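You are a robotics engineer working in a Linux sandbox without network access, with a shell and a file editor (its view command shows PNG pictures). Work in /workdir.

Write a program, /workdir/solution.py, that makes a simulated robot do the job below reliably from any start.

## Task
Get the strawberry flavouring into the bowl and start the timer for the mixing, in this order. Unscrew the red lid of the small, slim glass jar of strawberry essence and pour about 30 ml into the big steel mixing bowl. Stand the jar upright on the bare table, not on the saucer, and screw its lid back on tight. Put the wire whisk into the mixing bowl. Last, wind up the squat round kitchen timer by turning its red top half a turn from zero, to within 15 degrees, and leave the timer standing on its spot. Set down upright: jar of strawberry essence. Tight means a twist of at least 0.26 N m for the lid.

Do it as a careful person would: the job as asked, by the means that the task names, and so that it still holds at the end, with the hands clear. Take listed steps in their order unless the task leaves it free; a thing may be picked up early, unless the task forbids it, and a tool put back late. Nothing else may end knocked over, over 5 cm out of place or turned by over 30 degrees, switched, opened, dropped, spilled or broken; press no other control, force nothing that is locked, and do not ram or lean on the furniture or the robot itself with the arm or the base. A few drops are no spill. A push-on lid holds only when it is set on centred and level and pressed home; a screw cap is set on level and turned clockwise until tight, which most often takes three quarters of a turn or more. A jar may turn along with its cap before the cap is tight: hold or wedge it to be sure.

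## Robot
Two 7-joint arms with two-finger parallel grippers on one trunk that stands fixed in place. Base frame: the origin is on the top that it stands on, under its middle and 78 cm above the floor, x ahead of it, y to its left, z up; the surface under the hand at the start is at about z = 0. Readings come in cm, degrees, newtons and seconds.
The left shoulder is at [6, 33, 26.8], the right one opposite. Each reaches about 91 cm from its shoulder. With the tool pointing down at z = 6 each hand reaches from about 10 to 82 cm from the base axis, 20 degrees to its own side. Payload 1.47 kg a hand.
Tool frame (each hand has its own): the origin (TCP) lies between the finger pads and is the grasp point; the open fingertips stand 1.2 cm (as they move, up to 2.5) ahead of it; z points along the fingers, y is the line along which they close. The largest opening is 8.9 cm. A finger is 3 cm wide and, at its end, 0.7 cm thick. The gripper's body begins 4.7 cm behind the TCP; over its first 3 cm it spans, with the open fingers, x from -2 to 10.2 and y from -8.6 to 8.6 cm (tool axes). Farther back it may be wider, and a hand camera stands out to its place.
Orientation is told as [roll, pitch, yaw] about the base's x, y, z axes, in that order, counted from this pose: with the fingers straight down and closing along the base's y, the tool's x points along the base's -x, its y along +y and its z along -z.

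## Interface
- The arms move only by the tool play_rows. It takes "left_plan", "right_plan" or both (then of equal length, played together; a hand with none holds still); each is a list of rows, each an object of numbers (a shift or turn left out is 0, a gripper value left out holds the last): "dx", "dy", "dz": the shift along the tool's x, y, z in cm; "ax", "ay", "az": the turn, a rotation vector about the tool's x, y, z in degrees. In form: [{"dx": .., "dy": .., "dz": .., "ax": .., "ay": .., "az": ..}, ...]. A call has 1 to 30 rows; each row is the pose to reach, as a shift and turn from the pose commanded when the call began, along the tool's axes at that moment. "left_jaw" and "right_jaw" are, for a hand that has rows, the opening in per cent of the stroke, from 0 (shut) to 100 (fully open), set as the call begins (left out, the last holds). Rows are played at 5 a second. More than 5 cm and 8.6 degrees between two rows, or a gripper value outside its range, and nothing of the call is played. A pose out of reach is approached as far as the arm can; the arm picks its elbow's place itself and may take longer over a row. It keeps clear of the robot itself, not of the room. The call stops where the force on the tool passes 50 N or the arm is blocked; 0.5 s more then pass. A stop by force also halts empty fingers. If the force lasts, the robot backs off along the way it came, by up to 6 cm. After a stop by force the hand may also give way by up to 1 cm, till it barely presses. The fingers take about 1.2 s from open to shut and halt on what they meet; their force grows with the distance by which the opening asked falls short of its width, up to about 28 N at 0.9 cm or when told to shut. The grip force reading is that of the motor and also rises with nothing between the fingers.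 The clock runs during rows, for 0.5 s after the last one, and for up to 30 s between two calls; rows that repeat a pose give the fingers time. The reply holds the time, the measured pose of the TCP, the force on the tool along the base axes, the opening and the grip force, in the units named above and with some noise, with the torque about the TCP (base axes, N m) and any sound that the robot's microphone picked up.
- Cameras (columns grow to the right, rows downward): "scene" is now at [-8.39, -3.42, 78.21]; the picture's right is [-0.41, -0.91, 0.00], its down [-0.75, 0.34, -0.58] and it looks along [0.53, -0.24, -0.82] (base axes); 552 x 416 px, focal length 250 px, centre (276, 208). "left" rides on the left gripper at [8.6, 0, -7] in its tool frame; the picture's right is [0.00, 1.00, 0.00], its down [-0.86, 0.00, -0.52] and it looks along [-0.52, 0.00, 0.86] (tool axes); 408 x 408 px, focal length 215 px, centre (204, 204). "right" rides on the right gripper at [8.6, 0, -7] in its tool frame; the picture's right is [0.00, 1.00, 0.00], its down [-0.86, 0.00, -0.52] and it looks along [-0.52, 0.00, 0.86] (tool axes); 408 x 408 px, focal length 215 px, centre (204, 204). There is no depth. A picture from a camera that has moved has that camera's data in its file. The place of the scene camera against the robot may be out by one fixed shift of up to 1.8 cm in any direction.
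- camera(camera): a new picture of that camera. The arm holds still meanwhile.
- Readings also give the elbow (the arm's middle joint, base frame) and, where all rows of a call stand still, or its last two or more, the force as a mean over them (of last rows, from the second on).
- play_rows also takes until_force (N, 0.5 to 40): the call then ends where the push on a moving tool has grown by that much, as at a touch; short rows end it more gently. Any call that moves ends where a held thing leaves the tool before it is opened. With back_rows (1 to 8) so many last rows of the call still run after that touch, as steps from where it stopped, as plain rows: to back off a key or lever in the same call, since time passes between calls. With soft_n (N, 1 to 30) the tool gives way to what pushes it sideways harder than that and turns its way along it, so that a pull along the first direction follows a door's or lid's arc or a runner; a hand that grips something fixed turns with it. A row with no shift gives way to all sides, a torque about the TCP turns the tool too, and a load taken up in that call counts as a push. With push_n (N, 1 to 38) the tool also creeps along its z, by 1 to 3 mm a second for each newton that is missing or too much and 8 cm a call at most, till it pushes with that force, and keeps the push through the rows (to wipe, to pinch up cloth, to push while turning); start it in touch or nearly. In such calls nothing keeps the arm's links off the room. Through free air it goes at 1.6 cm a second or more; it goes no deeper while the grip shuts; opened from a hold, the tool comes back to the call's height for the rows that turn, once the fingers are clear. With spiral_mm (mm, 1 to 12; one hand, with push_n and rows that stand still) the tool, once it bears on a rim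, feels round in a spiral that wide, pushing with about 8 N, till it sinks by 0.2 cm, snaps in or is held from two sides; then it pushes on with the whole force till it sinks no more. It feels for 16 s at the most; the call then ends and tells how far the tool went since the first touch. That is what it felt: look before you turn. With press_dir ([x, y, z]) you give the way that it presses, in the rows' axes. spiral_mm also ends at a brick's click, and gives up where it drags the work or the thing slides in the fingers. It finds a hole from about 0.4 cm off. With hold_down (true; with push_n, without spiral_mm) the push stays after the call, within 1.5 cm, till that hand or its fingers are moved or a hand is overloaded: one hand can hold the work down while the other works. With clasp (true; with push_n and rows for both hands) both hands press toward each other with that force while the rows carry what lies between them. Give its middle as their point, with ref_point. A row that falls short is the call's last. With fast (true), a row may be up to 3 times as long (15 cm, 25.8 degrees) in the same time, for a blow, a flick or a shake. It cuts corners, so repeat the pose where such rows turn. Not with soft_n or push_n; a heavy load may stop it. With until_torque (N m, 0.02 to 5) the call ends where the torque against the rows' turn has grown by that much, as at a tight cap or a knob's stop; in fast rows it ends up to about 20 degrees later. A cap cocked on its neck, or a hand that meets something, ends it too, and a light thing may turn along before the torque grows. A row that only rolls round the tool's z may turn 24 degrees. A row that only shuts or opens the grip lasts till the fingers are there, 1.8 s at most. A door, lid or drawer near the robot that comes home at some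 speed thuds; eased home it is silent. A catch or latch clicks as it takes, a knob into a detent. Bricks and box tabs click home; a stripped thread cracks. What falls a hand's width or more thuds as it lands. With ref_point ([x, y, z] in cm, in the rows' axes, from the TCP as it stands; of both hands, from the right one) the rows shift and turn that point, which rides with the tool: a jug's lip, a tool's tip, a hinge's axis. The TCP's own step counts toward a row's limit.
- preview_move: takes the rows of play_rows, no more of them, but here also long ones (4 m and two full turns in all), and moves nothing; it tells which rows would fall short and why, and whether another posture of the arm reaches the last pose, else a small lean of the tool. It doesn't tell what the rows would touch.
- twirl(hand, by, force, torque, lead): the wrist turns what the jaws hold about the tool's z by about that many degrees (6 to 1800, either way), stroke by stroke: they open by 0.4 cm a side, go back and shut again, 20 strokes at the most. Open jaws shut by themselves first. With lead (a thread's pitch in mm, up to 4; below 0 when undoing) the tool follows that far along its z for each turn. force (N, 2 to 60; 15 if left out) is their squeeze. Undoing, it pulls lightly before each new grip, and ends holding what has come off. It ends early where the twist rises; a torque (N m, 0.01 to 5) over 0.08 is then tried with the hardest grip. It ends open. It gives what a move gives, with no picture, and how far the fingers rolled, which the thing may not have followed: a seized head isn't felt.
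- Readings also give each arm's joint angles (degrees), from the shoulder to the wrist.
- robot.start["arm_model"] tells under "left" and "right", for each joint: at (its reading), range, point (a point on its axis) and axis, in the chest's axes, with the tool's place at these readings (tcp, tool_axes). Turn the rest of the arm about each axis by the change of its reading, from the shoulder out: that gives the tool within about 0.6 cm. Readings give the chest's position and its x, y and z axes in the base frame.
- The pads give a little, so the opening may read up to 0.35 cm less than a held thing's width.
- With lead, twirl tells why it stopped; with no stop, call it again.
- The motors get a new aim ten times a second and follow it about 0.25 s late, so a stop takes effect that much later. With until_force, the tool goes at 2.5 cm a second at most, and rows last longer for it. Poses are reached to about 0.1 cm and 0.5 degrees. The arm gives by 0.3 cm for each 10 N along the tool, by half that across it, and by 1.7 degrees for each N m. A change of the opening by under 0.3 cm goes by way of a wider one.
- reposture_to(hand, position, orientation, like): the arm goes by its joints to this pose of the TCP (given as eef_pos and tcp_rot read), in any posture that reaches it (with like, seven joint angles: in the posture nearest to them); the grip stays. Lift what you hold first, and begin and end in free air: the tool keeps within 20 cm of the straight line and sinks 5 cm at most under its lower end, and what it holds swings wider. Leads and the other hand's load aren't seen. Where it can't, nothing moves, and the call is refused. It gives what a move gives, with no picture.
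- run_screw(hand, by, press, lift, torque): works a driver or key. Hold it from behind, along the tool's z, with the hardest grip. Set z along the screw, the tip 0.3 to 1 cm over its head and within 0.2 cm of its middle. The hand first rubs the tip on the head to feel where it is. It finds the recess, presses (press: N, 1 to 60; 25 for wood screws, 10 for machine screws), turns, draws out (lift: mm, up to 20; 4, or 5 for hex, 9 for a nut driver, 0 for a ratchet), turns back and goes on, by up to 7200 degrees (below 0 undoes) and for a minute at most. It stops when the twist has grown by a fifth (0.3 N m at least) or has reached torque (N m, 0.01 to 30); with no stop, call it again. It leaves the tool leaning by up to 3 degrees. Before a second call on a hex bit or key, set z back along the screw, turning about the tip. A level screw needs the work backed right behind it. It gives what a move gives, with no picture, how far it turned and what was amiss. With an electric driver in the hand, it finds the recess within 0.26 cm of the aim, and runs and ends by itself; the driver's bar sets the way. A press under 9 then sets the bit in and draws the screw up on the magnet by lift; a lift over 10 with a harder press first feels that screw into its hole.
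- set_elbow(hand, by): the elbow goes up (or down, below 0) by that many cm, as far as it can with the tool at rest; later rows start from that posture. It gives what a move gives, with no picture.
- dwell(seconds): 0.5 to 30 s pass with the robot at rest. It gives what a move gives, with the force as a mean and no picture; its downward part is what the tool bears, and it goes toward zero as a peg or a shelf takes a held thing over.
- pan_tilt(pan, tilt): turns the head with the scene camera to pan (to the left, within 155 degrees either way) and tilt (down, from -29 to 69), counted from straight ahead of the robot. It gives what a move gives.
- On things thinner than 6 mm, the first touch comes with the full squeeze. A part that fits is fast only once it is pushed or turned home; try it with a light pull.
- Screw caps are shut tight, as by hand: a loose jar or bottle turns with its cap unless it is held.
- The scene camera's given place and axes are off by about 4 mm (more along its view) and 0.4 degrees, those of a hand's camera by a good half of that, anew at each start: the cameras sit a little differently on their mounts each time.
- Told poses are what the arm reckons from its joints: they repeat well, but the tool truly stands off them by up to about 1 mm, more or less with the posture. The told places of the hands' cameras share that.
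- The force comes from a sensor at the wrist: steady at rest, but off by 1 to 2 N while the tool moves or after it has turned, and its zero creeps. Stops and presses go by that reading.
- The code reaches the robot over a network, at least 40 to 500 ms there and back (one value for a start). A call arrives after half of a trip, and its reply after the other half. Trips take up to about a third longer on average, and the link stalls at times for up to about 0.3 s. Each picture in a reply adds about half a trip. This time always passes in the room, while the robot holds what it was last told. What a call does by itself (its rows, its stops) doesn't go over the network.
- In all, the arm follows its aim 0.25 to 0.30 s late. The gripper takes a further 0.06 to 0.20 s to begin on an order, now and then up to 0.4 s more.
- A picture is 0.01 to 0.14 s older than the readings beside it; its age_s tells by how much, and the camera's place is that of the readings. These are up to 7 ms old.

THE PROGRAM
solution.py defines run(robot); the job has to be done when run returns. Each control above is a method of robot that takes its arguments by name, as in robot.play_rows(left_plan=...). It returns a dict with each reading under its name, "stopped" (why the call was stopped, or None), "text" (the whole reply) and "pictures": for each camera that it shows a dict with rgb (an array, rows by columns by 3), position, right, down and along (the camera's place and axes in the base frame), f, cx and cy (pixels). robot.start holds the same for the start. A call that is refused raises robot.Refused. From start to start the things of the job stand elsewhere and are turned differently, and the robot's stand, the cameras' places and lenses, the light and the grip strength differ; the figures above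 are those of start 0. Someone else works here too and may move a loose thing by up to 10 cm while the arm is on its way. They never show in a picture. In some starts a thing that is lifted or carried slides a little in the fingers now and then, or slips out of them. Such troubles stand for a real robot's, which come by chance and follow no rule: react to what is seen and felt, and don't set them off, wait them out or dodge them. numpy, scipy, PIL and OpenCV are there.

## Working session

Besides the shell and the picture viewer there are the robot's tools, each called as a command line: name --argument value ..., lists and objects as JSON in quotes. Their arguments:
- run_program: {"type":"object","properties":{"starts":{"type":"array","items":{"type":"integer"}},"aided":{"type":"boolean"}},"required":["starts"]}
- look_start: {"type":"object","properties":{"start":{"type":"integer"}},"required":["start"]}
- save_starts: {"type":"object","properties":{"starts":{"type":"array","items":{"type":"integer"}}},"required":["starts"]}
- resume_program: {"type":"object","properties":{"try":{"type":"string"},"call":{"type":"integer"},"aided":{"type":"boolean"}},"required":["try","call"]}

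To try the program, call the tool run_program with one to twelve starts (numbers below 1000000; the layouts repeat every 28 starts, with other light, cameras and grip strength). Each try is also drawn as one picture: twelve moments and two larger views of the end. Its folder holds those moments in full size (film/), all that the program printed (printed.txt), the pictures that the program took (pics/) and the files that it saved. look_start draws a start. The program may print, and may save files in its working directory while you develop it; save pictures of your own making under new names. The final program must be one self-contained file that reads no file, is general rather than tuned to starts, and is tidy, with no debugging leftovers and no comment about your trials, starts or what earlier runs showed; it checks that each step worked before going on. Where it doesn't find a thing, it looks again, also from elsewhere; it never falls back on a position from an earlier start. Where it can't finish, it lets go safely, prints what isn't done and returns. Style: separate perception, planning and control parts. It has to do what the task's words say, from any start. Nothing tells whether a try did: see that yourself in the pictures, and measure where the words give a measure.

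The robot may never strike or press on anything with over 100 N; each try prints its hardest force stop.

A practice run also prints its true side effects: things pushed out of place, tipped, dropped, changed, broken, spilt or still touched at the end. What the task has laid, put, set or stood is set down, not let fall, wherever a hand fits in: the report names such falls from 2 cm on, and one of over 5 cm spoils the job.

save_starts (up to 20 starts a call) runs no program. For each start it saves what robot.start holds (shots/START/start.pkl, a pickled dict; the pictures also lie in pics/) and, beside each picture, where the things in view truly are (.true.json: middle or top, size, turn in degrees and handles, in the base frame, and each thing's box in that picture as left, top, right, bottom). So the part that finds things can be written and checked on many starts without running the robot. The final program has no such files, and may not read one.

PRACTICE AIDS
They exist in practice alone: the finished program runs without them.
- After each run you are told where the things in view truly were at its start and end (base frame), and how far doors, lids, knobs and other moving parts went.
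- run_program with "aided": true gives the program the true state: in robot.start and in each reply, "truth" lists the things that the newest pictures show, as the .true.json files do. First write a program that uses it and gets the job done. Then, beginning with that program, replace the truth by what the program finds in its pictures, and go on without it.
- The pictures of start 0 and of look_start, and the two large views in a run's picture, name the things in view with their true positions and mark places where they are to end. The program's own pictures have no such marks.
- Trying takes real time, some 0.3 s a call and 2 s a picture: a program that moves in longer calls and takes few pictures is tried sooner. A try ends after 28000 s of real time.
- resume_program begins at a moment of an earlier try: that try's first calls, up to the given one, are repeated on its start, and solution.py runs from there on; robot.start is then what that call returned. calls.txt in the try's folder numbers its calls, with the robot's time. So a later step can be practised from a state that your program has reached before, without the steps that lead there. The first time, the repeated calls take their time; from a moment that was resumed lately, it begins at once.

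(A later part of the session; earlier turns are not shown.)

```bash
cd /workdir/dev/src; cat 50_plan.py 60_arm.py
```

```text
# ---------------------------------------------------------------- planning

TRAVEL_HEIGHT, HOVER_HEIGHT = 34.0, 21.0
LID_OPENING, TIMER_OPENING, JAR_OPENING, WHISK_OPENING = 5.2, 7.6, 7.2, 5.0
LID_GRIP, TIMER_GRIP = 0.9, 0.1             # the TCP's height over the top that it grips
HOLD_HEIGHT, HOLD_DIP, HOLD_DEPTH, HOLD_BACK = 5.0, 12.0, 0.8, 3.0
POUR_TILT, POUR_HEIGHT = 84.5, 18.5         # at this tilt the slim jar gives off 30 ml and stops by itself
CARRY_HEIGHT, WHISK_SLOPE = 24.0, 33.0
PARKED = np.array([75.0, -52, -46, 115, -36, 104, 32])  # an idle arm: high on its own side, elbow and shoulder out

Roll = namedtuple("Roll", "first last posture")         # yaws of a hand that points down; first to last is clockwise
Hold = namedtuple("Hold", "spot bearing posture")
WhiskPlan = namedtuple("WhiskPlan", "hand dip posture bearing")


def doorway(linkage, pose):
    """The pose at travelling height from which a low pose is entered."""
    p = at(pose.p, max(pose.p[2], TRAVEL_HEIGHT))
    wrist = p - 25 * pose.R[:, 2] - linkage.shoulder
    excess = math.hypot(wrist[0], wrist[1]) - math.sqrt(max(62.0 ** 2 - wrist[2] ** 2, 0.0))
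    return Pose(p - heading(azimuth(wrist)) * max(excess, 0.0), pose.R)


def parked_balls(linkage):
    return linkage.balls(PARKED, FULL_OPENING)


def room(balls, posts, bodies):
    """The smallest gap from balls to the posts and to other balls."""
    return min(post_gap(balls, posts), ball_gap(balls, bodies))


def plan_roll(linkage, point, opening, posts, bodies, spans, need=1.0):
    """The first of the spans through which a hand that points down at this point can roll freely, or None."""
    outward = azimuth(point - linkage.shoulder) + 180
    postures = linkage.postures(Pose(point, downward(outward)))
    ladder = [Pose(at(point, z), downward(outward)) for z in np.linspace(point[2], HOVER_HEIGHT, 3)]
    track = linkage.follow(ladder, postures[0]) if postures else None
    if track is None:
        return None
    sense = np.sign(linkage.forward(track[0])[2][6] @ UP)
    rolls = np.arange(linkage.low[6] + 15, linkage.high[6] - 15, 5.0)
    gaps = np.array([min(room(linkage.balls(np.r_[q[:6], roll], opening), posts, bodies) for q in track)
                     for roll in rolls])
    for span in spans:
        n = round(span / 5)
        worst = np.array([gaps[i:i + n + 1].min() for i in range(len(rolls) - n)])
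        middles = rolls[:len(worst)] + span / 2
        i = np.argmax(np.minimum(worst, 3.5) - 0.002 * np.abs(middles))
        if worst[i] >= need:
            yaw = outward + sense * (middles[i] - track[0][6])
            note("roll", point, span, yaw, float(worst[i]))  # DEV
            return Roll(yaw + span / 2, yaw - span / 2, np.r_[track[-1][:6], middles[i] + sense * span / 2])
    return None


def holding_pose(spot, bearing, back=0.0):
    """The hand round the body of a jar that stands on this spot, or drawn back from there."""
    R = sideways(bearing, HOLD_DIP)
    return Pose(at(spot, HOLD_HEIGHT) - HOLD_DEPTH * R[:, 2] - back * heading(bearing), R)


def holding_room(spot, bearing, posts):
    hand = hand_balls(JAR_OPENING)
    return min(post_gap(placed(hand, holding_pose(spot, bearing, back)), posts) for back in (0, HOLD_BACK))


def carrying_height(start, end, posts):
    """How high the jar's foot has to be on the straight way between two spots."""
    way = rod(at(start, 0), at(end, 0), JAR_RADIUS + 1.5)
    return max([1.2 + height for *_, height in (p for p in posts if post_gap(way, p[None]) < 0)], default=1.2)


def holding_choices(table, holder, turner):
    """Spots and bearings for holding the jar with room round the hand, the best first."""
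    posts, spots = table.obstacles("jar"), sheet((14, 56, -34, 16), 0.0, 1.5).reshape(-1, 3)
    spots = spots[within(spots, TABLE, [(table.timer, 11), (table.saucer, 11.5), (table.bowl, BOWL_RADIUS + 6),
                                        (table.whisk[0], 12), (turner.shoulder, 24)])]
    choices = []
    for spot in spots:
        if post_gap(np.array([[*spot, JAR_RADIUS]]), posts) < 2.5:
            continue
        nearby = posts[norm(posts[:, :2] - spot[:2], axis=1) < 40 + posts[:, 2]]
        cost = (0.04 * gap(spot, table.jar) + 0.25 * carrying_height(table.jar, spot, table.posts("jar"))
                + 0.15 * max(0, 31 - gap(spot, turner.shoulder)) + 0.3 * max(0, 14 - gap(spot, table.timer)))
        for bearing in range(-180, -89, 10):
            if 28 < gap(spot - 25 * heading(bearing), holder.shoulder) < 57:
                free = holding_room(spot, bearing, nearby)
                if free > 0.8:
                    choices.append((cost - min(free, 3.5), spot, bearing))
    return [choice[1:] for choice in sorted(choices, key=lambda choice: choice[0])]


def plan_hold(table, holder, turner):
    """A bare spot on which one hand can hold the jar from the side while the other works its lid from above."""
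    posts, best = table.obstacles("jar"), (0, None)
    for rank, (spot, bearing) in enumerate(holding_choices(table, holder, turner)[:150]):
        back = holding_pose(spot, bearing, HOLD_BACK)
        entry = shifted(back, HOVER_HEIGHT * UP)
        posture = next(iter(holder.postures(entry)), None)
        track = posture is not None and holder.follow(between(entry, [back, holding_pose(spot, bearing)], 6, 10), posture)
        balls = holder.balls(track[-1], 2 * JAR_RADIUS) if track else None
        if track and room(balls, posts, trunk_balls()) > 0.8:
            roll = plan_lid_roll(table, turner, at(spot, CAPPED_HEIGHT), balls)
            if roll and roll.first - roll.last > best[0]:
                best = roll.first - roll.last, Hold(spot, bearing, posture)
        if best[0] >= (50 if rank < 20 else 30):
            break
    if best[1]: note("hold", best[1].spot, best[1].bearing, rank, best[0], float(holding_room(*best[1][:2], posts)))  # DEV
    return best[1]


def plan_lid_roll(table, linkage, top, other_arm):
    return plan_roll(linkage, top + LID_GRIP * UP, LID_OPENING, table.obstacles("jar", "saucer"),
                     np.vstack([other_arm, trunk_balls()]), (90, 75, 65, 55, 45, 35))


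def pouring_poses(bowl, bearing, tilts):
    """The holding hand as it tips the jar to its left about the lip, which stays over the bowl."""
    upright = holding_pose(np.zeros(3), bearing)
    left = heading(bearing + 90)
    lip = JAR_HEIGHT * UP + MOUTH_RADIUS * left - upright.p
    poses = []
    for tilt in tilts:
        tip = turn(-tilt * heading(bearing))
        target = at(bowl, POUR_HEIGHT + max(0.0, 7 - tilt / 10)) - 2 * left
        poses.append(Pose(target - tip @ lip, tip @ upright.R))
    return poses


def plan_pour(table, linkage, start, joints, bodies):
    """The bearing of the hand for pouring: one that its joints allow, with the wrist kept on the near side."""
    choices = []
    for bearing in range(-120, -29, 5):
        path = between(start, pouring_poses(table.bowl, bearing, (0, 35, 70, POUR_TILT + 3)), 6, 15)
        track = linkage.follow(path, joints)
        if track is not None:
            bend = min(q[5] for q in track)
            free = min(room(linkage.balls(q, 2 * JAR_RADIUS), table.obstacles("jar", "bowl"), bodies) for q in track)
            if free > 2 and bend > 20:
                choices.append((max(0, 50 - bend) + max(0, -bearing - 70) + 0.1 * max(0, bearing + 70) + 5 * max(0, 5 - free), bearing))
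    note("pour", sorted(choices)[:3])  # DEV
    return min(choices)[1] if choices else None


def plan_rest(table, linkage, start, joints, bodies):
    """A low place where the hand with the lid can wait, clear of the other arm, or None."""
    spots = sheet((14, 46, -44, -8), 0.0, 3.0).reshape(-1, 3)
    posts = table.obstacles("jar")
    choices = []
    for spot in spots[within(spots, TABLE, [(linkage.shoulder, 24)])]:
        pose = Pose(at(spot, SAUCER_RIM + 4.0), start.R)
        hand = placed(hand_balls(2 * LID_RADIUS), pose)
        if post_gap(hand, posts) > 1.0:
            choices.append((0.1 * gap(spot, start.p) - min(ball_gap(hand, bodies), 8.0), pose))
    for _, pose in sorted(choices, key=lambda choice: choice[0])[:30]:
        track = linkage.follow(between(start, [Pose(at(pose.p, start.p[2]), pose.R), pose], 6, 10), joints)
        if track is not None and ball_gap(linkage.balls(track[-1], 2 * LID_RADIUS), bodies) > 2.0:
            return pose
    return None


def whisk_grasp(whisk, dip):
    """The hand on the rear half of the handle, its fingertips just clear of the table."""
    middle, axis = whisk
    R, lean = sideways(azimuth(axis), dip), math.radians(90 - dip)
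    height = 0.3 + finger_reach(2 * HANDLE_RADIUS) * math.cos(lean) + 1.5 * math.sin(lean)
    handle = middle - 1.6 * axis
    return Pose(handle - R[:, 2] * (height - handle[2]) / math.cos(lean), R)


def whisk_route(whisk, dip, bowl, bearing):
    """The hand's way with the whisk: off the table, over the bowl, head down, and onto the bowl's floor and rim."""
    grasp, (middle, axis) = whisk_grasp(whisk, dip), whisk
    drawn = shifted(grasp, 3 * UP - 4 * heading(azimuth(axis)))
    R = sideways(bearing, dip + WHISK_PITCH + WHISK_SLOPE)
    head = R @ grasp.R.T @ (middle + (WHISK_TIP - HEAD_RADIUS) * axis - grasp.p)
    resting = Pose(at(bowl, BOWL_FLOOR + HEAD_RADIUS) + 4.0 * heading(bearing) - head, R)
    over = at(resting.p, CARRY_HEIGHT)
    return [drawn, Pose(at(drawn.p, CARRY_HEIGHT), drawn.R), Pose(over, sideways(bearing, dip)), Pose(over, R), resting]


def whisk_in_bowl(bowl, bearing):
    axis = tilted(bearing, WHISK_SLOPE)
    return at(bowl, BOWL_FLOOR + HEAD_RADIUS) + 4.0 * heading(bearing) - (WHISK_TIP - HEAD_RADIUS) * axis, axis


def whisk_cost(table, linkage, dip, posture, bearing, bodies):
    """How awkward it is to take the whisk to the bowl in this way, or None where it cannot be done."""
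    grasp = whisk_grasp(table.whisk, dip)
    path = between(Pose(at(grasp.p, HOVER_HEIGHT), grasp.R),
                   [grasp] + whisk_route(table.whisk, dip, table.bowl, bearing), 9, 20)
    track = linkage.follow(path, posture)
    if track is None or min(q[5] for q in track) < 12:
        return None
    posts = table.posts("whisk", "bowl", "saucer")
    free = min(room(linkage.balls(q, WHISK_OPENING), posts, bodies) for q in track)
    stretch = max(norm(pose.p - 25 * pose.R[:, 2] - linkage.shoulder) for pose in path)
    handle = min(gap(ball, table.timer) for ball in whisk_balls(*whisk_in_bowl(table.bowl, bearing)))
    if free < 1.5:
        return None
    return (2 * max(0, stretch - 57) + 3 * max(0, 15 - handle) + 3 * max(0, 4 - free) + 0.1 * (90 - dip)
            + 0.03 * abs(wrap(bearing - azimuth(table.whisk[1]))))


def plan_whisk(table, linkages):
    """Which hand takes the whisk, how steeply, and which way its head will point in the bowl; or None."""
    choices = []
    for hand, other in (HANDS, HANDS[::-1]):
        linkage, bodies = linkages[hand], np.vstack([parked_balls(linkages[other]), trunk_balls()])
        toward = azimuth(table.bowl - linkage.shoulder)
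        for dip in (75, 65, 55, 47):
            grasp = whisk_grasp(table.whisk, dip)
            for posture in linkage.postures(Pose(at(grasp.p, HOVER_HEIGHT), grasp.R))[:1]:
                for bearing in toward + np.arange(-50, 51, 25):
                    cost = whisk_cost(table, linkage, dip, posture, bearing, bodies)
                    if cost is not None:
                        choices.append((cost, WhiskPlan(hand, dip, posture, bearing)))
    note("whisk plans", len(choices), min([c[0] for c in choices] + [99.0]))  # DEV
    return min(choices, key=lambda choice: choice[0])[1] if choices else None


def plan_timer(table, linkages):
    """The hand and the roll that wind the timer in the fewest strokes, or None."""
    point, posts = table.timer + TIMER_GRIP * UP, table.posts("timer")
    order = sorted((HANDS, HANDS[::-1]), key=lambda pair: abs(gap(point, linkages[pair[0]].shoulder) - 38))
    for span, need in ((185, 2.0), (95, 2.0), (65, 1.5), (50, 1.0), (35, 0.3)):
        for hand, other in order:
            bodies = np.vstack([parked_balls(linkages[other]), trunk_balls()])
            roll = plan_roll(linkages[hand], point, TIMER_OPENING, posts, bodies, [span], need)
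            if roll and gap(point, linkages[hand].shoulder) > 23:
                return hand, roll
    return None

# ---------------------------------------------------------------- control: arms


class Arm:
    """One arm. Poses are absolute; aim is the pose that was last commanded."""

    def __init__(self, rig, hand):
        self.rig, self.hand = rig, hand
        self.linkage = Linkage(rig.robot.start, hand)
        self.aim, self.loaded = self.pose, False

    @property
    def other(self):
        return next(arm for arm in self.rig.arms.values() if arm is not self)

    @property
    def pose(self):
        return pose_in(self.rig.reading, self.hand)

    @property
    def joints(self):
        return np.array(self.rig.reading[self.hand + "_joint angles"], float)

    @property
    def opening(self):
        return self.rig.reading[self.hand + "_gripper_width"]

    @property
    def lift(self):
        """Upward force on the tool, as a mean where the call gives one."""
        reading = self.rig.reading
        return (reading.get(self.hand + "_mean force") or reading[self.hand + "_wrist_force"])[2]

    @property
    def twist(self):
        """Counter-clockwise torque on the tool about the vertical."""
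        return self.rig.reading[self.hand + "_moment"][2]

    def balls(self):
        return self.linkage.balls(self.joints, self.opening)

    def off(self, pose):
        """How far the tool is from a pose, in cm and degrees."""
        now = self.pose
        return norm(now.p - pose.p), norm(rotvec(now.R.T @ pose.R))

    def play(self, poses, opening=None, **options):
        """Plays the poses as rows and tells why they were stopped, or None."""
        options = {name: value for name, value in options.items() if value is not None}
        hand, other = hand_balls(self.opening), self.other.balls()
        if min(ball_gap(placed(hand, pose), other) for pose in poses) < -0.5:
            return "the other arm is in the way"
        if opening is not None:
            self.loaded = False
            options[self.hand + "_jaw"] = min(100.0, 100.0 * opening / FULL_OPENING)
        for first in range(0, len(poses), 30):
            part, (p, R) = poses[first:first + 30], self.aim
            rows = [dict(zip(("dx", "dy", "dz", "ax", "ay", "az"),
                             np.r_[R.T @ (pose.p - p), rotvec(R.T @ pose.R)].tolist())) for pose in part]
            stopped = self.rig.call("play_rows", **{self.hand + "_plan": rows}, **options)
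            if stopped:
                return stopped
            self.aim = part[-1]
            distance, angle = self.off(self.aim)
            if distance > 1.0 or angle > 4 or "push_n" in options:
                self.aim = self.pose
                if "push_n" not in options:
                    return f"{distance:.1f} cm and {angle:.0f} degrees short"
        return None

    def attempt(self, *waypoints, step=3.0, angle=7.0, rest=0, **options):
        poses = between(self.aim, waypoints, step, angle)
        return self.play(poses + poses[-1:] * rest, **options)

    def move(self, *waypoints, **options):
        stopped = self.attempt(*waypoints, **options)
        if stopped:
            raise Trouble(f"the {self.hand} hand did not get to its place ({stopped})")

    def settle(self, pose, **options):
        """Goes to a pose in free air and takes out what is left of the error."""
        self.move(pose, rest=2, **options)
        distance, angle = self.off(pose)
        if distance > 0.05 or angle > 0.4:
            self.aim = self.pose
            self.move(pose, rest=1)

    def feel_down(self, depth, force=3.0):
        """Sinks by up to depth cm and tells whether it touched."""
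        return self.attempt(shifted(self.aim, -depth * UP), step=0.2, until_force=force) is not None

    def set_fingers(self, opening):
        self.play([self.aim], opening=opening)

    def grip(self, width):
        """Shuts the fingers and tells whether a thing of this width is between them."""
        self.set_fingers(0.0)
        self.loaded = self.holds(width)
        return self.loaded

    def holds(self, width):
        return width - 0.45 < self.opening < width + 0.3

    def rise(self):
        """Goes up to the travelling height, drawing in where the reach asks for it."""
        if self.aim.p[2] < TRAVEL_HEIGHT - 2:
            clear = Pose(at(self.aim.p, max(self.aim.p[2], HOVER_HEIGHT)), self.aim.R)
            self.move(clear, doorway(self.linkage, clear), step=4.0)

    def fly(self, pose, posture=None, opening=FULL_OPENING):
        """Takes the empty hand over everything on the table to a pose above it."""
        entry = doorway(self.linkage, pose)
        if posture is None:
            posture = next(iter(self.linkage.postures(entry)), None)
        if posture is None:
            raise Trouble(f"the {self.hand} arm cannot reach {np.round(pose.p)}")
        self.rise()
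        like = self.linkage.solve(entry, posture)
        self.reposture(entry, posture if like is None else like)
        self.move(pose, step=4.0, rest=1, opening=opening)

    def reposture(self, pose, like):
        angles = Rotation.from_matrix(pose.R @ FINGERS_DOWN).as_euler("xyz", degrees=True)
        stopped = self.rig.call("reposture_to", hand=self.hand, position=pose.p.tolist(),
                                orientation=angles.tolist(), like=like.tolist())
        self.aim = self.pose
        if stopped:
            raise Trouble(f"the {self.hand} arm was stopped on its way ({stopped})")

    def park(self):
        if np.abs(self.joints - PARKED).max() > 10:
            self.rise()
            self.reposture(self.linkage.forward(PARKED)[0], PARKED)

    def look(self):
        """The view from this hand. The other arm is left in it, as it may be behind what is looked at."""
        return self.rig.look(self.hand, [self])


class Rig:
    """The robot with its newest reading."""

    def __init__(self, robot):
        self.robot, self.reading = robot, robot.start
        self.arms = {hand: Arm(self, hand) for hand in HANDS}

    def call(self, name, **arguments):
        try:
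            self.reading = getattr(self.robot, name)(**arguments)
        except self.robot.Refused as refusal:
            raise Trouble(f"{name} was refused ({refusal})") from refusal
        if self.reading["stopped"]:
            for arm in self.arms.values():
                arm.aim = arm.pose
        return self.reading["stopped"]

    def look(self, camera, hiding=None):
        picture = self.robot.camera(camera=camera)["pictures"][camera]
        return View(picture, np.vstack([arm.balls() for arm in hiding or self.arms.values()]))
```

```bash
cd /workdir/dev/src; cat 70_job.py; cat ../build.sh; cat ../wrap.py; cat ../ed.py
```

```text
# ---------------------------------------------------------------- control: the job

STATIONS = [                          # where the left and the right hand look from
    (((22, 20, 38), downward(0)), ((22, -20, 38), downward(0))),
    (((52, 14, 38), sideways(-10, 82)), ((54, -18, 38), sideways(10, 82))),
    (((58, 20, 38), sideways(0, 68)), ((44, -24, 38), sideways(50, 80))),
    (((36, 16, 38), downward(90)), ((36, -16, 38), downward(-90))),
]
RINGS = {"jar": LID_RINGS, "timer": TIMER_RINGS}
SNUG, TIGHT = 0.16, 0.42              # twists at which the lid is taken to be home, and tight
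WINDING, WINDING_PUSH = 182.0, 12.0   # the push keeps the timer's base from turning along


class Job:
    def __init__(self, robot):
        self.rig, self.table = Rig(robot), Table()
        self.arms = self.rig.arms
        self.holder, self.turner = self.arms["left"], self.arms["right"]
        self.linkages = {hand: arm.linkage for hand, arm in self.arms.items()}
        self.hold = self.roll = self.seat = None

    # ------------------------------------------------ looking

    def look_from(self, station, cameras=HANDS):
        for hand, (place, R) in zip(HANDS, station):
            self.arms[hand].fly(Pose(np.array(place, float), R))
        return [self.rig.look(camera) for camera in cameras]

    def survey(self):
        """Finds all things, from as many stations as it takes."""
        views = self.look_from(STATIONS[0], (*HANDS, "scene"))
        for station in STATIONS[1:]:
            views += self.look_from(station)
            for name in self.table.missing():
                self.table.spot(name, views, anywhere=True)
            if not self.table.missing():
                robot = [post(linkage.shoulder, 8, 0) for linkage in self.linkages.values()] + [post((0, 0), 6, 0)]
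                self.table.clutter = find_clutter(views, np.vstack([self.table.posts(), robot]))
                return
        raise Trouble("not found: " + ", ".join(self.table.missing()))

    def search(self, name):
        """Looks for a thing that is not where it was, with both hands free."""
        if any(arm.loaded for arm in self.arms.values()):
            raise Trouble(f"the {name} is not to be seen")
        views = []
        for station in STATIONS:
            views += self.look_from(station, (*HANDS, "scene"))
            if len(views) > 3 and self.table.spot(name, views, anywhere=True):
                return
        raise Trouble(f"the {name} is not to be seen")

    def sight(self, arm, name):
        """The middle of a red top as the hand's camera sees it, or None."""
        view = arm.look()
        top = fit_red_top(view, getattr(self.table, name), RINGS[name])
        if top is None and self.table.spot(name, [view]):
            top = fit_red_top(view, getattr(self.table, name), RINGS[name])
        return top

    def close_in(self, arm, name, roll, yaw, height, opening):
        """Lowers the open hand round a red top, and tells whether that was where the roll was planned for."""
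        planned = getattr(self.table, name)
        above, yaws = at(planned, HOVER_HEIGHT), (roll.first, max(roll.last, roll.first - 90))
        arm.fly(Pose(above, downward(yaws[0])), roll.posture, opening)
        first = self.sight(arm, name)
        arm.play(rolling(above, *yaws, 20) + [Pose(above, downward(yaws[1]))])
        second = self.sight(arm, name)
        if first is None or second is None:
            if first is None and second is None:
                raise Lost(name)
            return False
        top, bias = without_bias((first, second), yaws)
        note("centred", name, top, float(bias))  # DEV
        setattr(self.table, name, top if bias < 1.0 else second)
        if bias > 1.0 or gap(top, planned) > 1.5:
            return False
        arm.play(rolling(at(top, HOVER_HEIGHT), yaws[1], yaw, 20))
        arm.move(Pose(top + (height + 3) * UP, downward(yaw)), rest=1)
        seen = self.sight(arm, name)
        if seen is None or gap(seen, top) > 1.0 or arm.attempt(
                Pose(top + height * UP, downward(yaw)), step=0.5, rest=2, until_force=6):
            arm.move(Pose(at(arm.aim.p, HOVER_HEIGHT), arm.aim.R))
            return False
        return True

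    # ------------------------------------------------ the jar

    def move_jar(self):
        """Takes the jar by its lid to a bare spot where the other hand can hold it."""
        table, arm = self.table, self.turner
        self.holder.park()
        roll = plan_lid_roll(table, arm.linkage, table.jar, self.holder.balls())
        if roll is None:
            raise Trouble("no room to take the jar by its lid")
        if not self.close_in(arm, "jar", roll, roll.last, LID_GRIP - 0.2, LID_OPENING + 1):
            return False
        self.hold = plan_hold(table, self.holder.linkage, arm.linkage)
        if self.hold is None:
            raise Trouble("no bare spot with room to hold the jar")
        spot, start = self.hold.spot, arm.aim
        height = CAPPED_HEIGHT + LID_GRIP + carrying_height(table.jar, spot, table.posts("jar"))
        carried = arm.grip(2 * LID_RADIUS)
        if carried:
            arm.move(Pose(at(start.p, height), start.R), Pose(at(spot, height), start.R), step=1.5, rest=1)
            carried = arm.holds(2 * LID_RADIUS) and arm.feel_down(height - CAPPED_HEIGHT + 0.2)
            table.stand_jar(spot)
        arm.set_fingers(LID_OPENING + 1)
        arm.move(Pose(at(arm.aim.p, HOVER_HEIGHT), start.R))
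        return carried

    def hold_jar(self):
        """Takes the standing jar by its body."""
        arm, (spot, bearing, posture) = self.holder, self.hold
        back = holding_pose(spot, bearing, HOLD_BACK)
        self.turner.park()
        arm.fly(shifted(back, HOVER_HEIGHT * UP), posture, JAR_OPENING)
        for height in (9.0, 0.0):
            stopped = arm.attempt(shifted(back, height * UP), rest=1, until_force=None if height else 8)
            seen = self.sight(arm, "jar")
            if stopped or seen is None or gap(seen, spot) > 1.0:
                break
        else:
            if not arm.attempt(holding_pose(spot, bearing), step=0.5, rest=2, until_force=8) and arm.grip(2 * JAR_RADIUS):
                return True
        self.release_jar()
        return False

    def release_jar(self):
        back = holding_pose(self.hold.spot, self.hold.bearing, HOLD_BACK)
        self.holder.set_fingers(JAR_OPENING)
        self.holder.move(Pose(at(back.p, self.holder.aim.p[2]), back.R), shifted(back, HOVER_HEIGHT * UP))

    def reach_lid(self):
        self.roll = plan_lid_roll(self.table, self.turner.linkage, self.table.jar, self.holder.balls())
        if self.roll is None:
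            raise Trouble("no room to turn the lid")
        return self.close_in(self.turner, "jar", self.roll, self.roll.last, LID_GRIP, LID_OPENING)

    def regrip_lid(self, point, yaw):
        arm = self.turner
        arm.set_fingers(LID_OPENING)
        arm.play(rolling(point, yaw_of(arm.aim, yaw), yaw, 20) + [Pose(point, downward(yaw))])
        if not arm.grip(2 * LID_RADIUS):
            raise Trouble(f"the fingers shut to {arm.opening:.1f} cm instead of on the lid")

    def unscrew(self):
        """Turns the lid stroke by stroke, until a light pull finds it free."""
        arm, (first, last, _), point, turned = self.turner, self.roll, self.table.jar + LID_GRIP * UP, 0.0
        while turned < 900:
            self.regrip_lid(point, last)
            stroke = rolling(point, last, first, 5, THREAD_PITCH)
            if arm.play(stroke + stroke[-1:] * 2):
                raise Trouble("the lid would not turn")
            point, turned, slack = stroke[-1].p, turned + first - last, arm.lift
            if turned > 180:
                arm.move(shifted(stroke[-1], 0.4 * UP), step=0.15, rest=3)
                note("pull", float(turned), float(arm.lift - slack))  # DEV
                if arm.lift > slack - 2.5 and not arm.attempt(shifted(stroke[-1], 2.0 * UP), step=0.3, until_force=8):
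                    self.seat = stroke[-1]
                    arm.move(shifted(self.seat, 5 * UP))
                    return
                arm.move(stroke[-1])
        raise Trouble("the lid does not come off")

    def open_jar(self):
        self.insist("jar", lambda: self.move_jar() and self.hold_jar())
        self.holder.look()  # DEV
        self.insist("jar", self.reach_lid)
        self.unscrew()

    def pour(self):
        table, arm = self.table, self.holder
        raised = shifted(arm.aim, (BOWL_HEIGHT + 3.5) * UP)
        joints = arm.linkage.solve(raised, arm.joints)
        bearing = plan_pour(table, arm.linkage, raised, joints, trunk_balls())
        if bearing is None:
            raise Trouble("the bowl is out of reach for pouring")
        track = arm.linkage.follow(between(raised, pouring_poses(table.bowl, bearing, (0, 45, POUR_TILT)), 8, 20), joints)
        swept = np.vstack([arm.linkage.balls(q, arm.opening) for q in [arm.joints, joints] + track])
        rest = plan_rest(table, self.turner.linkage, self.turner.aim, self.turner.joints, swept)
        if rest is None:
            raise Trouble("no place for the lid to wait")
        self.turner.move(Pose(at(rest.p, self.turner.aim.p[2]), rest.R), rest, step=2)
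        self.turner.look()  # DEV
        self.mouth_view = arm.look()
        arm.move(raised, step=2)
        for _ in range(3):
            before = table.bowl
            arm.move(*pouring_poses(before, bearing, [0]), step=2, angle=4, rest=1)
            if table.spot("bowl", [arm.look(), self.rig.look("scene")]) and gap(table.bowl, before) < 2.0:
                break
        else:
            raise Trouble("the bowl is not under the jar")
        if not arm.holds(2 * JAR_RADIUS):
            raise Trouble("the jar has left the hand")
        tilts = [*range(7, 70, 7), *np.linspace(70, POUR_TILT, 16)]
        arm.play(pouring_poses(before, bearing, tilts + [POUR_TILT] * 5))
        arm.look()  # DEV
        self.rig.call("dwell", seconds=4.0)
        arm.look()  # DEV
        arm.play(pouring_poses(before, bearing, np.linspace(POUR_TILT, 0, 14)[1:]))
        self.rig.call("dwell", seconds=2.0)
        arm.look(); self.rig.look("scene")  # DEV

    def stand_jar(self):
        arm, pose = self.holder, holding_pose(self.hold.spot, self.hold.bearing)
        arm.move(shifted(pose, (BOWL_HEIGHT + 3.5) * UP), shifted(pose, 3 * UP), step=2, angle=4)
        arm.settle(shifted(pose, 2 * UP))
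        if not arm.feel_down(3.0):
            raise Trouble("the jar did not meet the table")
        note("stood", arm.pose.p - pose.p)  # DEV
        arm.settle(Pose(at(pose.p, arm.aim.p[2]), pose.R))
        arm.look()  # DEV

    def close_jar(self):
        arm, (first, last, _) = self.turner, self.roll
        arm.move(Pose(at(arm.aim.p, self.seat.p[2] + 5), self.seat.R), shifted(self.seat, 5 * UP), step=2)
        arm.settle(shifted(self.seat, 2.2 * UP))
        arm.look(); self.holder.look()  # DEV
        arm.feel_down(2.8, 4.0)
        note("seat", arm.pose.p - self.seat.p)  # DEV
        if arm.pose.p[2] > self.seat.p[2] + 0.4:
            arm.play([arm.aim] * 2, push_n=8, spiral_mm=4)
            note("spiral", arm.pose.p - self.seat.p)  # DEV
        turned, point = 0.0, arm.pose.p
        while turned < 900:
            self.regrip_lid(point, first)
            self.rig.call("dwell", seconds=0.5); slack = arm.twist
            stopped = arm.play(rolling(point, first, last, 4), push_n=4, until_torque=SNUG)
            yaw, point = yaw_of(arm.pose, first), at(point, arm.pose.p[2])
            turned += first - yaw
            note("screw", float(turned), float(arm.twist - slack), arm.pose.p - self.seat.p)  # DEV
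            if stopped:
                self.regrip_lid(point, first)
                self.rig.call("dwell", seconds=0.5); slack = arm.twist
                for yaw in np.arange(first - 3, last, -3):
                    arm.move(Pose(point, downward(yaw)), rest=1)
                    note("tighten", float(first - yaw), float(arm.twist - slack), self.holder.twist)  # DEV
                    if arm.twist - slack > TIGHT:
                        break
                else:
                    continue
                break
        else:
            raise Trouble("the lid does not get tight")
        arm.set_fingers(LID_OPENING)
        arm.move(Pose(at(point, HOVER_HEIGHT), arm.aim.R))
        arm.park()
        self.sight(self.holder, "jar")  # DEV
        self.release_jar()

    # ------------------------------------------------ the whisk

    def take_whisk(self):
        table = self.table
        plan = plan_whisk(table, self.linkages)
        if plan is None:
            raise Trouble("neither hand can take the whisk to the bowl")
        note("whisk plan", plan.hand, plan.dip, float(plan.bearing))  # DEV
        arm = self.arms[plan.hand]
        arm.other.park()
        grasp = whisk_grasp(table.whisk, plan.dip)
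        arm.fly(Pose(at(grasp.p, HOVER_HEIGHT), grasp.R), plan.posture)
        for height in (11.0, None):
            if not table.spot("whisk", [arm.look()]) and height:
                raise Lost("whisk")
            planned, grasp = grasp, whisk_grasp(table.whisk, plan.dip)
            if gap(planned.p, grasp.p) > 2.5:
                return None
            if height:
                arm.move(Pose(at(grasp.p, height), grasp.R), rest=1)
        arm.move(shifted(grasp, 3 * UP), opening=WHISK_OPENING, rest=1)
        if not arm.attempt(grasp, step=0.5, rest=1, until_force=6) and arm.grip(2 * HANDLE_RADIUS):
            return plan
        arm.set_fingers(WHISK_OPENING)
        arm.move(Pose(at(grasp.p, HOVER_HEIGHT), grasp.R))
        return None

    def place_whisk(self):
        table = self.table
        plan = self.insist("whisk", self.take_whisk)
        arm, lying = self.arms[plan.hand], table.whisk
        route = whisk_route(lying, plan.dip, table.bowl, plan.bearing)
        arm.look()  # DEV
        arm.move(route[0], step=1.0)
        arm.move(*route[1:3], step=2.0, angle=4, rest=1)
        table.spot("bowl", [arm.look(), self.rig.look("scene")])
        route = whisk_route(lying, plan.dip, table.bowl, plan.bearing)
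        arm.move(*route[2:4], shifted(route[4], 3 * UP), step=1.5, angle=4, rest=1)
        arm.look()  # DEV
        touched = arm.feel_down(4.5, 2.0)
        note("whisk down", touched, arm.pose.p - route[4].p)  # DEV
        arm.set_fingers(3.6)
        arm.look()  # DEV
        arm.move(shifted(arm.aim, -7 * arm.aim.R[:, 2]), step=1.0)
        table.whisk = whisk_in_bowl(table.bowl, plan.bearing)
        arm.move(shifted(arm.aim, 6 * UP), opening=FULL_OPENING, rest=2)
        arm.look(); self.rig.look("scene")  # DEV

    # ------------------------------------------------ the timer

    def reach_timer(self):
        plan = plan_timer(self.table, self.linkages)
        if plan is None:
            raise Trouble("no room to take the timer")
        arm, roll = self.arms[plan[0]], plan[1]
        arm.other.park()
        return (arm, roll) if self.close_in(arm, "timer", roll, roll.first, TIMER_GRIP, TIMER_OPENING) else None

    def wind_timer(self):
        arm, (first, last, _) = self.insist("timer", self.reach_timer)
        point, wound = self.table.timer + TIMER_GRIP * UP, 0.0
        for remaining in range(math.ceil(WINDING / (first - last)), 0, -1):
            arm.play(rolling(point, yaw_of(arm.aim, (first + last) / 2), first, 20) + [Pose(point, downward(first))])
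            if not arm.grip(2 * TIMER_RADIUS):
                raise Trouble(f"the fingers shut to {arm.opening:.1f} cm instead of on the timer")
            start = yaw_of(arm.pose, first)
            end = start - (WINDING - wound) / remaining
            arm.play([arm.aim] * 5, push_n=WINDING_PUSH)
            arm.play([arm.aim] * 2 + rolling(arm.aim.p, start, end, 7.5) + [Pose(arm.aim.p, downward(end))] * 2, push_n=WINDING_PUSH)
            wound += start - yaw_of(arm.pose, end)
            note("wound", float(wound))  # DEV
            arm.set_fingers(TIMER_OPENING)
        arm.move(Pose(at(point, HOVER_HEIGHT), arm.aim.R))
        self.sight(arm, "timer")
        arm.rise()

    # ------------------------------------------------ running

    def insist(self, name, step):
        """Repeats a step that gives nothing when its thing was not where it was expected."""
        for _ in range(5):
            try:
                result = step()
            except Lost:
                self.search(name)
                continue
            if result:
                return result
        raise Trouble(f"could not get hold of the {name}")


def run(robot):
    job = Job(robot)
    steps = [("find the things", job.survey), ("unscrew the lid", job.open_jar), ("pour the essence", job.pour),
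             ("stand the jar", job.stand_jar), ("screw the lid on", job.close_jar),
             ("put the whisk into the bowl", job.place_whisk), ("wind the timer", job.wind_timer)]
    for done, (_, step) in enumerate(steps):
        try:
            note("STEP", _)  # DEV
            step()
        except Trouble as trouble:
            print(f"Stopped: {trouble}. Not done: " + "; ".join(name for name, _ in steps[done:]) + ".")
            return
#!/bin/bash
# build.sh dev | final
cd /workdir
if [ "$1" = final ]; then cat dev/src/*.py | grep -v '# DEV$' > solution.py; else cat dev/src/*.py dev/wrap.py > solution.py; fi
python -m py_compile solution.py && wc -l solution.py


class _Spy:
    NAMES = {'jar of strawberry essence': 'jar', 'steel mixing bowl': 'bowl', 'whisk': 'whisk', 'dial': 'dial', 'kitchen timer': 'timer', 'lid': 'lid', 'saucer': 'saucer'}
    def __init__(s, robot):
        import json
        s.r, s.start, s.Refused, s.n, s.T, s.idx, s.last = robot, robot.start, robot.Refused, 0, {}, [], robot.start
        s.f = open('log.txt', 'w'); LOGFILE.append(s.f); s.truth(robot.start)
    def truth(s, r):
        for t in r.get('truth') or []:
            k = s.NAMES.get(t['name'])
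            if k is None or (k == 'lid' and t['size'][0] < 3.8 and t['centre'][1] > 5): continue
            v = (t['centre'], t.get('yaw', t.get('now')), t.get('tilt'))
            if s.T.get(k) != v: s.T[k] = v; print('    T', k, *v, file=s.f)
    def __getattr__(s, name):
        def call(**k):
            import json
            try: r = getattr(s.r, name)(**k)
            except s.Refused as e:
                s.n += 1; print(s.n, name, 'REFUSED', e, file=s.f, flush=True); raise
            s.n += 1
            if name == 'camera':
                print(s.n, 'pic', k['camera'], file=s.f)
                s.idx.append(dict(tag=str(s.n), cam=k['camera'], truth=r.get('truth'), state={a: b for a, b in s.last.items() if a not in ('pictures', 'truth', 'text', 'arm_model')}))
                json.dump(s.idx, open('index.json', 'w'))
            elif 'time' in r:
                s.last = r
                hs = [h for h in HANDS if h + '_plan' in k or k.get('hand') == h] or []
                o = {a: (round(b, 2) if isinstance(b, float) else b) for a, b in k.items() if a not in ('left_plan', 'right_plan', 'like', 'position', 'orientation', 'hand')}
                print(s.n, r['time'], name[:4], o or '', *[f"{h[0].upper()} {r[h+'_eef_pos']} {r[h+'_tcp_rot']} w{r[h+'_gripper_width']} g{r[h+'_grasp_force']} F{r.get(h+'_mean force') or r[h+'_wrist_force']} M{r[h+'_moment']} q{[round(x) for x in r[h+'_joint angles']]}".replace(', ', ',') for h in hs], file=s.f)
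            if r.get('stopped'): print('    STOP', r['stopped'][:150], file=s.f)
            x = [l for l in r['text'].split('\n') if l and not l.startswith(('time', 'left_', 'right_', 'chest', 'head', 'taken', 'stopped')) and 'joints allow' not in l]
            if x and name != 'camera': print('    TEXT', x, file=s.f)
            s.truth(r); s.f.flush()
            return r
        return call

_run = run
def run(robot):
    _run(_Spy(robot))
def sub(f,*pairs):
    p='/workdir/dev/src/'+f; s=open(p).read()
    for a,b in zip(pairs[::2],pairs[1::2]):
        assert s.count(a)==1,(s.count(a),a)
        s=s.replace(a,b)
    open(p,'w').write(s)
def cut(f,a,b,new):
    p='/workdir/dev/src/'+f; s=open(p).read(); i=s.index(a); j=len(s) if b is None else s.index(b,i+1)
    open(p,'w').write(s[:i]+new+s[j:])
```

```bash
cd /workdir; ls runs | tail -12; grep -n "STEP" runs/013_start58/log.txt; awk '/STEP screw the lid/,/STEP put the whisk/' runs/013_start58/log.txt | cut -c1-210
```

```text
011_start47
011_start48
011_start51
011_start52
012_start56
012_start58
012_start61
012_start67
013_start56
013_start58
013_start61
013_start67
8:  . STEP find the things
44:  . STEP unscrew the lid
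182:  . STEP pour the essence
205:  . STEP stand the jar
220:  . STEP screw the lid on
314:  . STEP put the whisk into the bowl
375:  . STEP wind the timer
  . STEP screw the lid on
93 178.8 play  R [14.03,1.85,16.55] [0.0,0.0,47.2] w3.88 g26.8 F[-0.2,0.2,-0.2] M[-0.03,-0.02,0.01] q[111,-20,-33,145,-14,53,-139]
    T lid [13.9, 1.7, 14.8] -150.0 0
94 180.0 play  R [14.08,1.85,13.72] [0.0,0.0,47.2] w3.88 g26.8 F[-0.1,0.43,0.06] M[-0.02,-0.03,0.01] q[111,-17,-34,147,-12,47,-140]
    T lid [14.0, 1.7, 12.0] -150.0 0
95 pic right
    T lid [14.0, 1.8, 12.0] -150.0 0
96 pic left
97 182.4 play {'until_force': 4.0} R [14.07,1.84,12.71] [0.0,-0.1,47.2] w3.88 g27.0 F[0.0,-0.1,0.6] M[0.0,-0.01,0.0] q[111,-15,-34,148,-12,45,-141]
    STOP stopped in row 8 (right hand): the force on the tool changed by as much as was asked; the commanded pose now lies on the row's line, as far along as t
    T lid [14.0, 1.8, 10.9] -150.0 0
  . seat [-0.01 -0.02  1.16]
98 186.4 play {'push_n': 8, 'spiral_mm': 4} R [14.17,2.07,11.51] [-0.1,0.1,47.2] w3.88 g27.3 F[0.25,-1.3,6.03] M[0.06,0.01,0.0] q[111,-12,-34,148,-10,43,-142]
    STOP stopped in row 2 (right hand): it sank and bears again, or is held from two sides; the commanded pose is now the measured one
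    TEXT ['the right tool went since the first touch: [0.05, 0.09, -1.13]']
    T lid [14.0, 2.0, 9.8] -150.0 0
  . spiral [ 0.09  0.21 -0.04]
99 187.6 play {'right_jaw': 58.56} R [14.17,2.07,11.51] [-0.1,0.1,47.2] w5.21 g0.0 F[0.09,-0.23,0.2] M[0.02,0.03,0.0] q[111,-12,-34,148,-10,43,-142]
100 188.6 play  R [14.17,2.07,11.51] [-0.1,0.1,47.2] w5.21 g0.1 F[0.0,-0.1,0.0] M[0.01,0.01,0.0] q[111,-12,-34,148,-10,43,-142]
101 190.6 play {'right_jaw': 0.0} R [14.17,2.07,11.51] [-0.1,0.1,47.2] w3.88 g27.1 F[0.09,-0.21,0.22] M[0.0,0.01,0.0] q[111,-12,-34,148,-10,43,-142]
102 191.6 dwel {'seconds': 0.5}
103 196.0 play {'push_n': 4, 'until_torque': 0.16} R [14.16,1.99,11.43] [-0.1,-0.1,-27.9] w3.88 g27.3 F[1.2,-2.8,3.7] M[0.01,-0.12,0.01] q[99,-11,-23,149,-7,42,-70]
    T lid [14.0, 2.1, 9.7] 134.0 1
  . screw 74.95 0.01 [ 0.08  0.13 -0.12]
104 197.7 play {'right_jaw': 58.56} R [14.17,1.96,11.42] [0.0,0.0,-27.8] w5.21 g0.0 F[-0.32,-0.44,0.02] M[0.01,-0.07,-0.02] q[99,-11,-23,149,-6,42,-70]
    T lid [14.0, 2.0, 9.7] 135.0 0
105 199.3 play  R [14.11,2.14,11.36] [0.0,0.0,47.0] w5.21 g0.0 F[-0.1,-0.1,-0.2] M[0.01,-0.01,-0.01] q[105,-12,-28,149,-8,42,-144]
106 201.3 play {'right_jaw': 0.0} R [14.13,2.11,11.37] [-0.1,0.0,47.0] w3.91 g26.9 F[0.23,-0.26,0.1] M[0.0,-0.01,0.0] q[105,-12,-28,149,-8,42,-144]
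    T lid [14.0, 2.0, 9.7] 134.0 0
107 202.3 dwel {'seconds': 0.5}
108 206.7 play {'push_n': 4, 'until_torque': 0.16} R [14.16,2.04,11.29] [-0.1,-0.2,-28.0] w3.91 g27.5 F[0.2,-4.7,4.7] M[-0.07,-0.07,0.03] q[94,-11,-17,149,-5,42,-71]
    T jar [14.0, 2.1, 5.0] -91.0 0
    T lid [14.0, 2.1, 9.6] 59.0 0
  . screw 150.01 0.04 [ 0.08  0.18 -0.26]
109 208.8 play {'right_jaw': 58.56} R [14.19,1.97,11.27] [0.0,-0.1,-28.0] w5.21 g0.1 F[-0.39,-0.45,0.02] M[-0.01,-0.07,-0.02] q[94,-11,-17,149,-5,41,-71]
    T jar [14.1, 2.0, 5.0] -91.0 0
    T lid [14.0, 2.0, 9.6] 60.0 0
110 210.4 play  R [14.18,2.18,11.25] [0.4,0.1,47.2] w5.21 g0.1 F[0.2,-0.1,-0.2] M[0.02,0.04,-0.01] q[99,-11,-23,149,-6,41,-146]
111 212.3 play {'right_jaw': 0.0} R [14.2,2.15,11.24] [0.3,0.1,47.1] w3.91 g27.0 F[0.4,-0.46,0.26] M[0.01,-0.01,0.0] q[99,-11,-23,149,-6,41,-146]
    T jar [14.0, 2.0, 5.0] -91.0 0
112 213.4 dwel {'seconds': 0.5}
113 217.8 play {'push_n': 4, 'until_torque': 0.16} R [14.22,2.05,11.16] [0.1,0.1,-27.7] w3.91 g26.6 F[1.5,-5.5,2.2] M[-0.03,-0.31,0.03] q[89,-10,-13,149,-3,41,-73]
    T jar [14.0, 2.1, 5.0] -91.0 0
    T lid [14.0, 2.1, 9.5] -15.0 1
  . screw 224.76 0.03 [ 0.14  0.19 -0.39]
114 219.6 play {'right_jaw': 58.56} R [14.26,1.95,11.16] [0.3,0.1,-27.7] w5.21 g0.0 F[-0.33,-0.49,-0.08] M[0.0,-0.06,-0.01] q[89,-11,-13,149,-4,41,-73]
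    T jar [14.1, 2.0, 5.0] -91.0 0
    T lid [14.1, 2.0, 9.5] -15.0 0
115 221.2 play  R [14.11,2.2,11.12] [0.3,0.1,47.1] w5.21 g0.0 F[0.1,0.1,0.0] M[-0.01,0.02,0.0] q[95,-10,-18,149,-4,41,-147]
116 223.2 play {'right_jaw': 0.0} R [14.12,2.16,11.13] [0.0,0.1,46.9] w3.91 g26.9 F[1.55,-1.29,0.49] M[-0.03,-0.05,0.0] q[94,-10,-18,149,-5,41,-146]
    T jar [14.0, 2.0, 5.0] -91.0 0
    T lid [14.0, 2.0, 9.5] -15.0 0
117 224.2 dwel {'seconds': 0.5}
118 226.4 play {'push_n': 4, 'until_torque': 0.16} R [14.16,2.15,11.11] [-0.1,0.0,21.1] w3.91 g27.1 F[0.3,-0.9,0.2] M[0.01,-0.06,-0.17] q[91,-10,-14,149,-4,41,-121]
    STOP stopped in row 8 (right hand): the torque grew by the amount asked; the commanded pose is now the measured one
    T jar [14.0, 2.0, 5.0] -91.0 1
    T lid [14.0, 2.1, 9.5] -41.0 1
  . screw 250.72 -0.17 [ 0.08  0.29 -0.44]
119 227.6 play {'right_jaw': 58.56} R [14.16,2.15,11.11] [-0.1,0.0,21.1] w5.21 g0.1 F[-0.07,-0.23,-0.12] M[0.02,-0.04,0.0] q[91,-10,-14,149,-4,41,-121]
120 228.8 play  R [14.14,2.05,11.07] [-0.1,0.0,47.3] w5.21 g0.0 F[0.1,-0.2,-0.3] M[0.02,0.01,0.0] q[93,-10,-16,149,-4,41,-147]
121 230.8 play {'right_jaw': 0.0} R [14.12,2.09,11.1] [0.1,0.0,47.4] w3.91 g26.8 F[-1.55,1.07,-0.18] M[0.07,0.06,-0.02] q[93,-10,-16,149,-4,41,-147]
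    T jar [14.1, 2.0, 5.0] -91.0 0
    T lid [14.1, 2.0, 9.5] -41.0 0
122 231.8 dwel {'seconds': 0.5}
123 232.8 play  R [14.1,2.1,11.1] [0.1,0.0,44.8] w3.91 g27.3 F[-2.1,1.4,-0.2] M[0.04,0.05,0.24] q[92,-10,-16,149,-4,41,-145]
    T jar [14.0, 2.0, 5.0] -92.0 0
    T lid [14.0, 2.0, 9.5] -44.0 0
  . tighten 3.00 0.25 -0.22
124 233.8 play  R [14.11,2.1,11.1] [0.2,0.0,41.7] w3.91 g27.2 F[-2.2,1.5,-0.3] M[0.03,-0.01,0.29] q[92,-10,-15,149,-4,41,-142]
    T jar [14.1, 2.0, 5.0] -92.0 0
    T lid [14.0, 2.0, 9.5] -47.0 0
  . tighten 6.00 0.30 -0.27
125 234.8 play  R [14.11,2.09,11.09] [0.2,0.0,38.9] w3.91 g26.9 F[-2.1,1.6,-0.2] M[0.02,0.02,0.35] q[92,-10,-15,149,-4,41,-139]
    T jar [14.0, 2.0, 5.0] -92.0 0
    T lid [14.0, 2.0, 9.5] -50.0 0
  . tighten 9.00 0.36 -0.34
126 235.8 play  R [14.11,2.09,11.09] [0.2,0.0,36.1] w3.91 g27.5 F[-2.2,1.7,-0.2] M[0.03,0.03,0.39] q[91,-10,-15,149,-4,41,-136]
    T lid [14.0, 2.0, 9.5] -53.0 0
  . tighten 12.00 0.40 -0.39
127 237.0 play  R [14.12,2.09,11.08] [0.3,0.0,33.2] w3.91 g27.0 F[-2.2,1.6,-0.1] M[0.03,0.07,0.44] q[91,-10,-14,149,-4,41,-134]
    T lid [14.0, 2.0, 9.5] -55.0 0
  . tighten 15.00 0.45 -0.41
128 238.2 play {'right_jaw': 58.56} R [14.13,2.08,11.08] [0.2,0.0,32.2] w5.21 g0.0 F[-0.59,0.34,-0.31] M[0.01,0.01,-0.01] q[91,-10,-14,149,-4,41,-133]
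    T jar [14.0, 2.1, 5.0] -91.0 0
    T lid [14.0, 2.1, 9.5] -55.0 0
129 239.6 play  R [14.15,2.01,20.98] [-0.1,0.0,32.2] w5.21 g0.1 F[-0.5,-0.5,-0.2] M[0.06,-0.06,0.0] q[92,-21,-14,140,-6,60,-131]
130 241.2 play  R [14.1,2.09,34.01] [0.0,0.0,32.2] w5.21 g0.1 F[-0.1,0.0,-0.1] M[0.0,0.0,-0.01] q[91,-24,-11,121,-4,82,-131]
131 245.1 repo  R [39.69,-36.76,37.15] [0.6,-0.2,-179.3] w5.21 g0.0 F[-1.1,0.2,-0.7] M[-0.04,-0.17,-0.03] q[76,-53,-46,115,-37,105,33]
132 pic left
  . fit top [14.19  1.86 10.4 ] 0.01 0.01 41
133 246.7 play {'left_jaw': 81.08} L [14.68,2.17,5.17] [-2.1,78.1,7.3] w7.26 g0.0 F[-0.19,-0.13,-0.02] M[0.02,-0.03,-0.01] q[42,36,-2,125,48,91,-167]
    T jar [14.0, 2.0, 5.0] -91.0 0
    T lid [14.0, 2.0, 9.5] -55.0 0
134 249.1 play  L [17.74,2.63,26.19] [-0.3,77.6,9.5] w7.18 g0.1 F[-0.1,-0.1,-0.2] M[0.01,0.03,-0.01] q[35,9,-2,124,47,112,-147]
  . STEP put the whisk into the bowl
```

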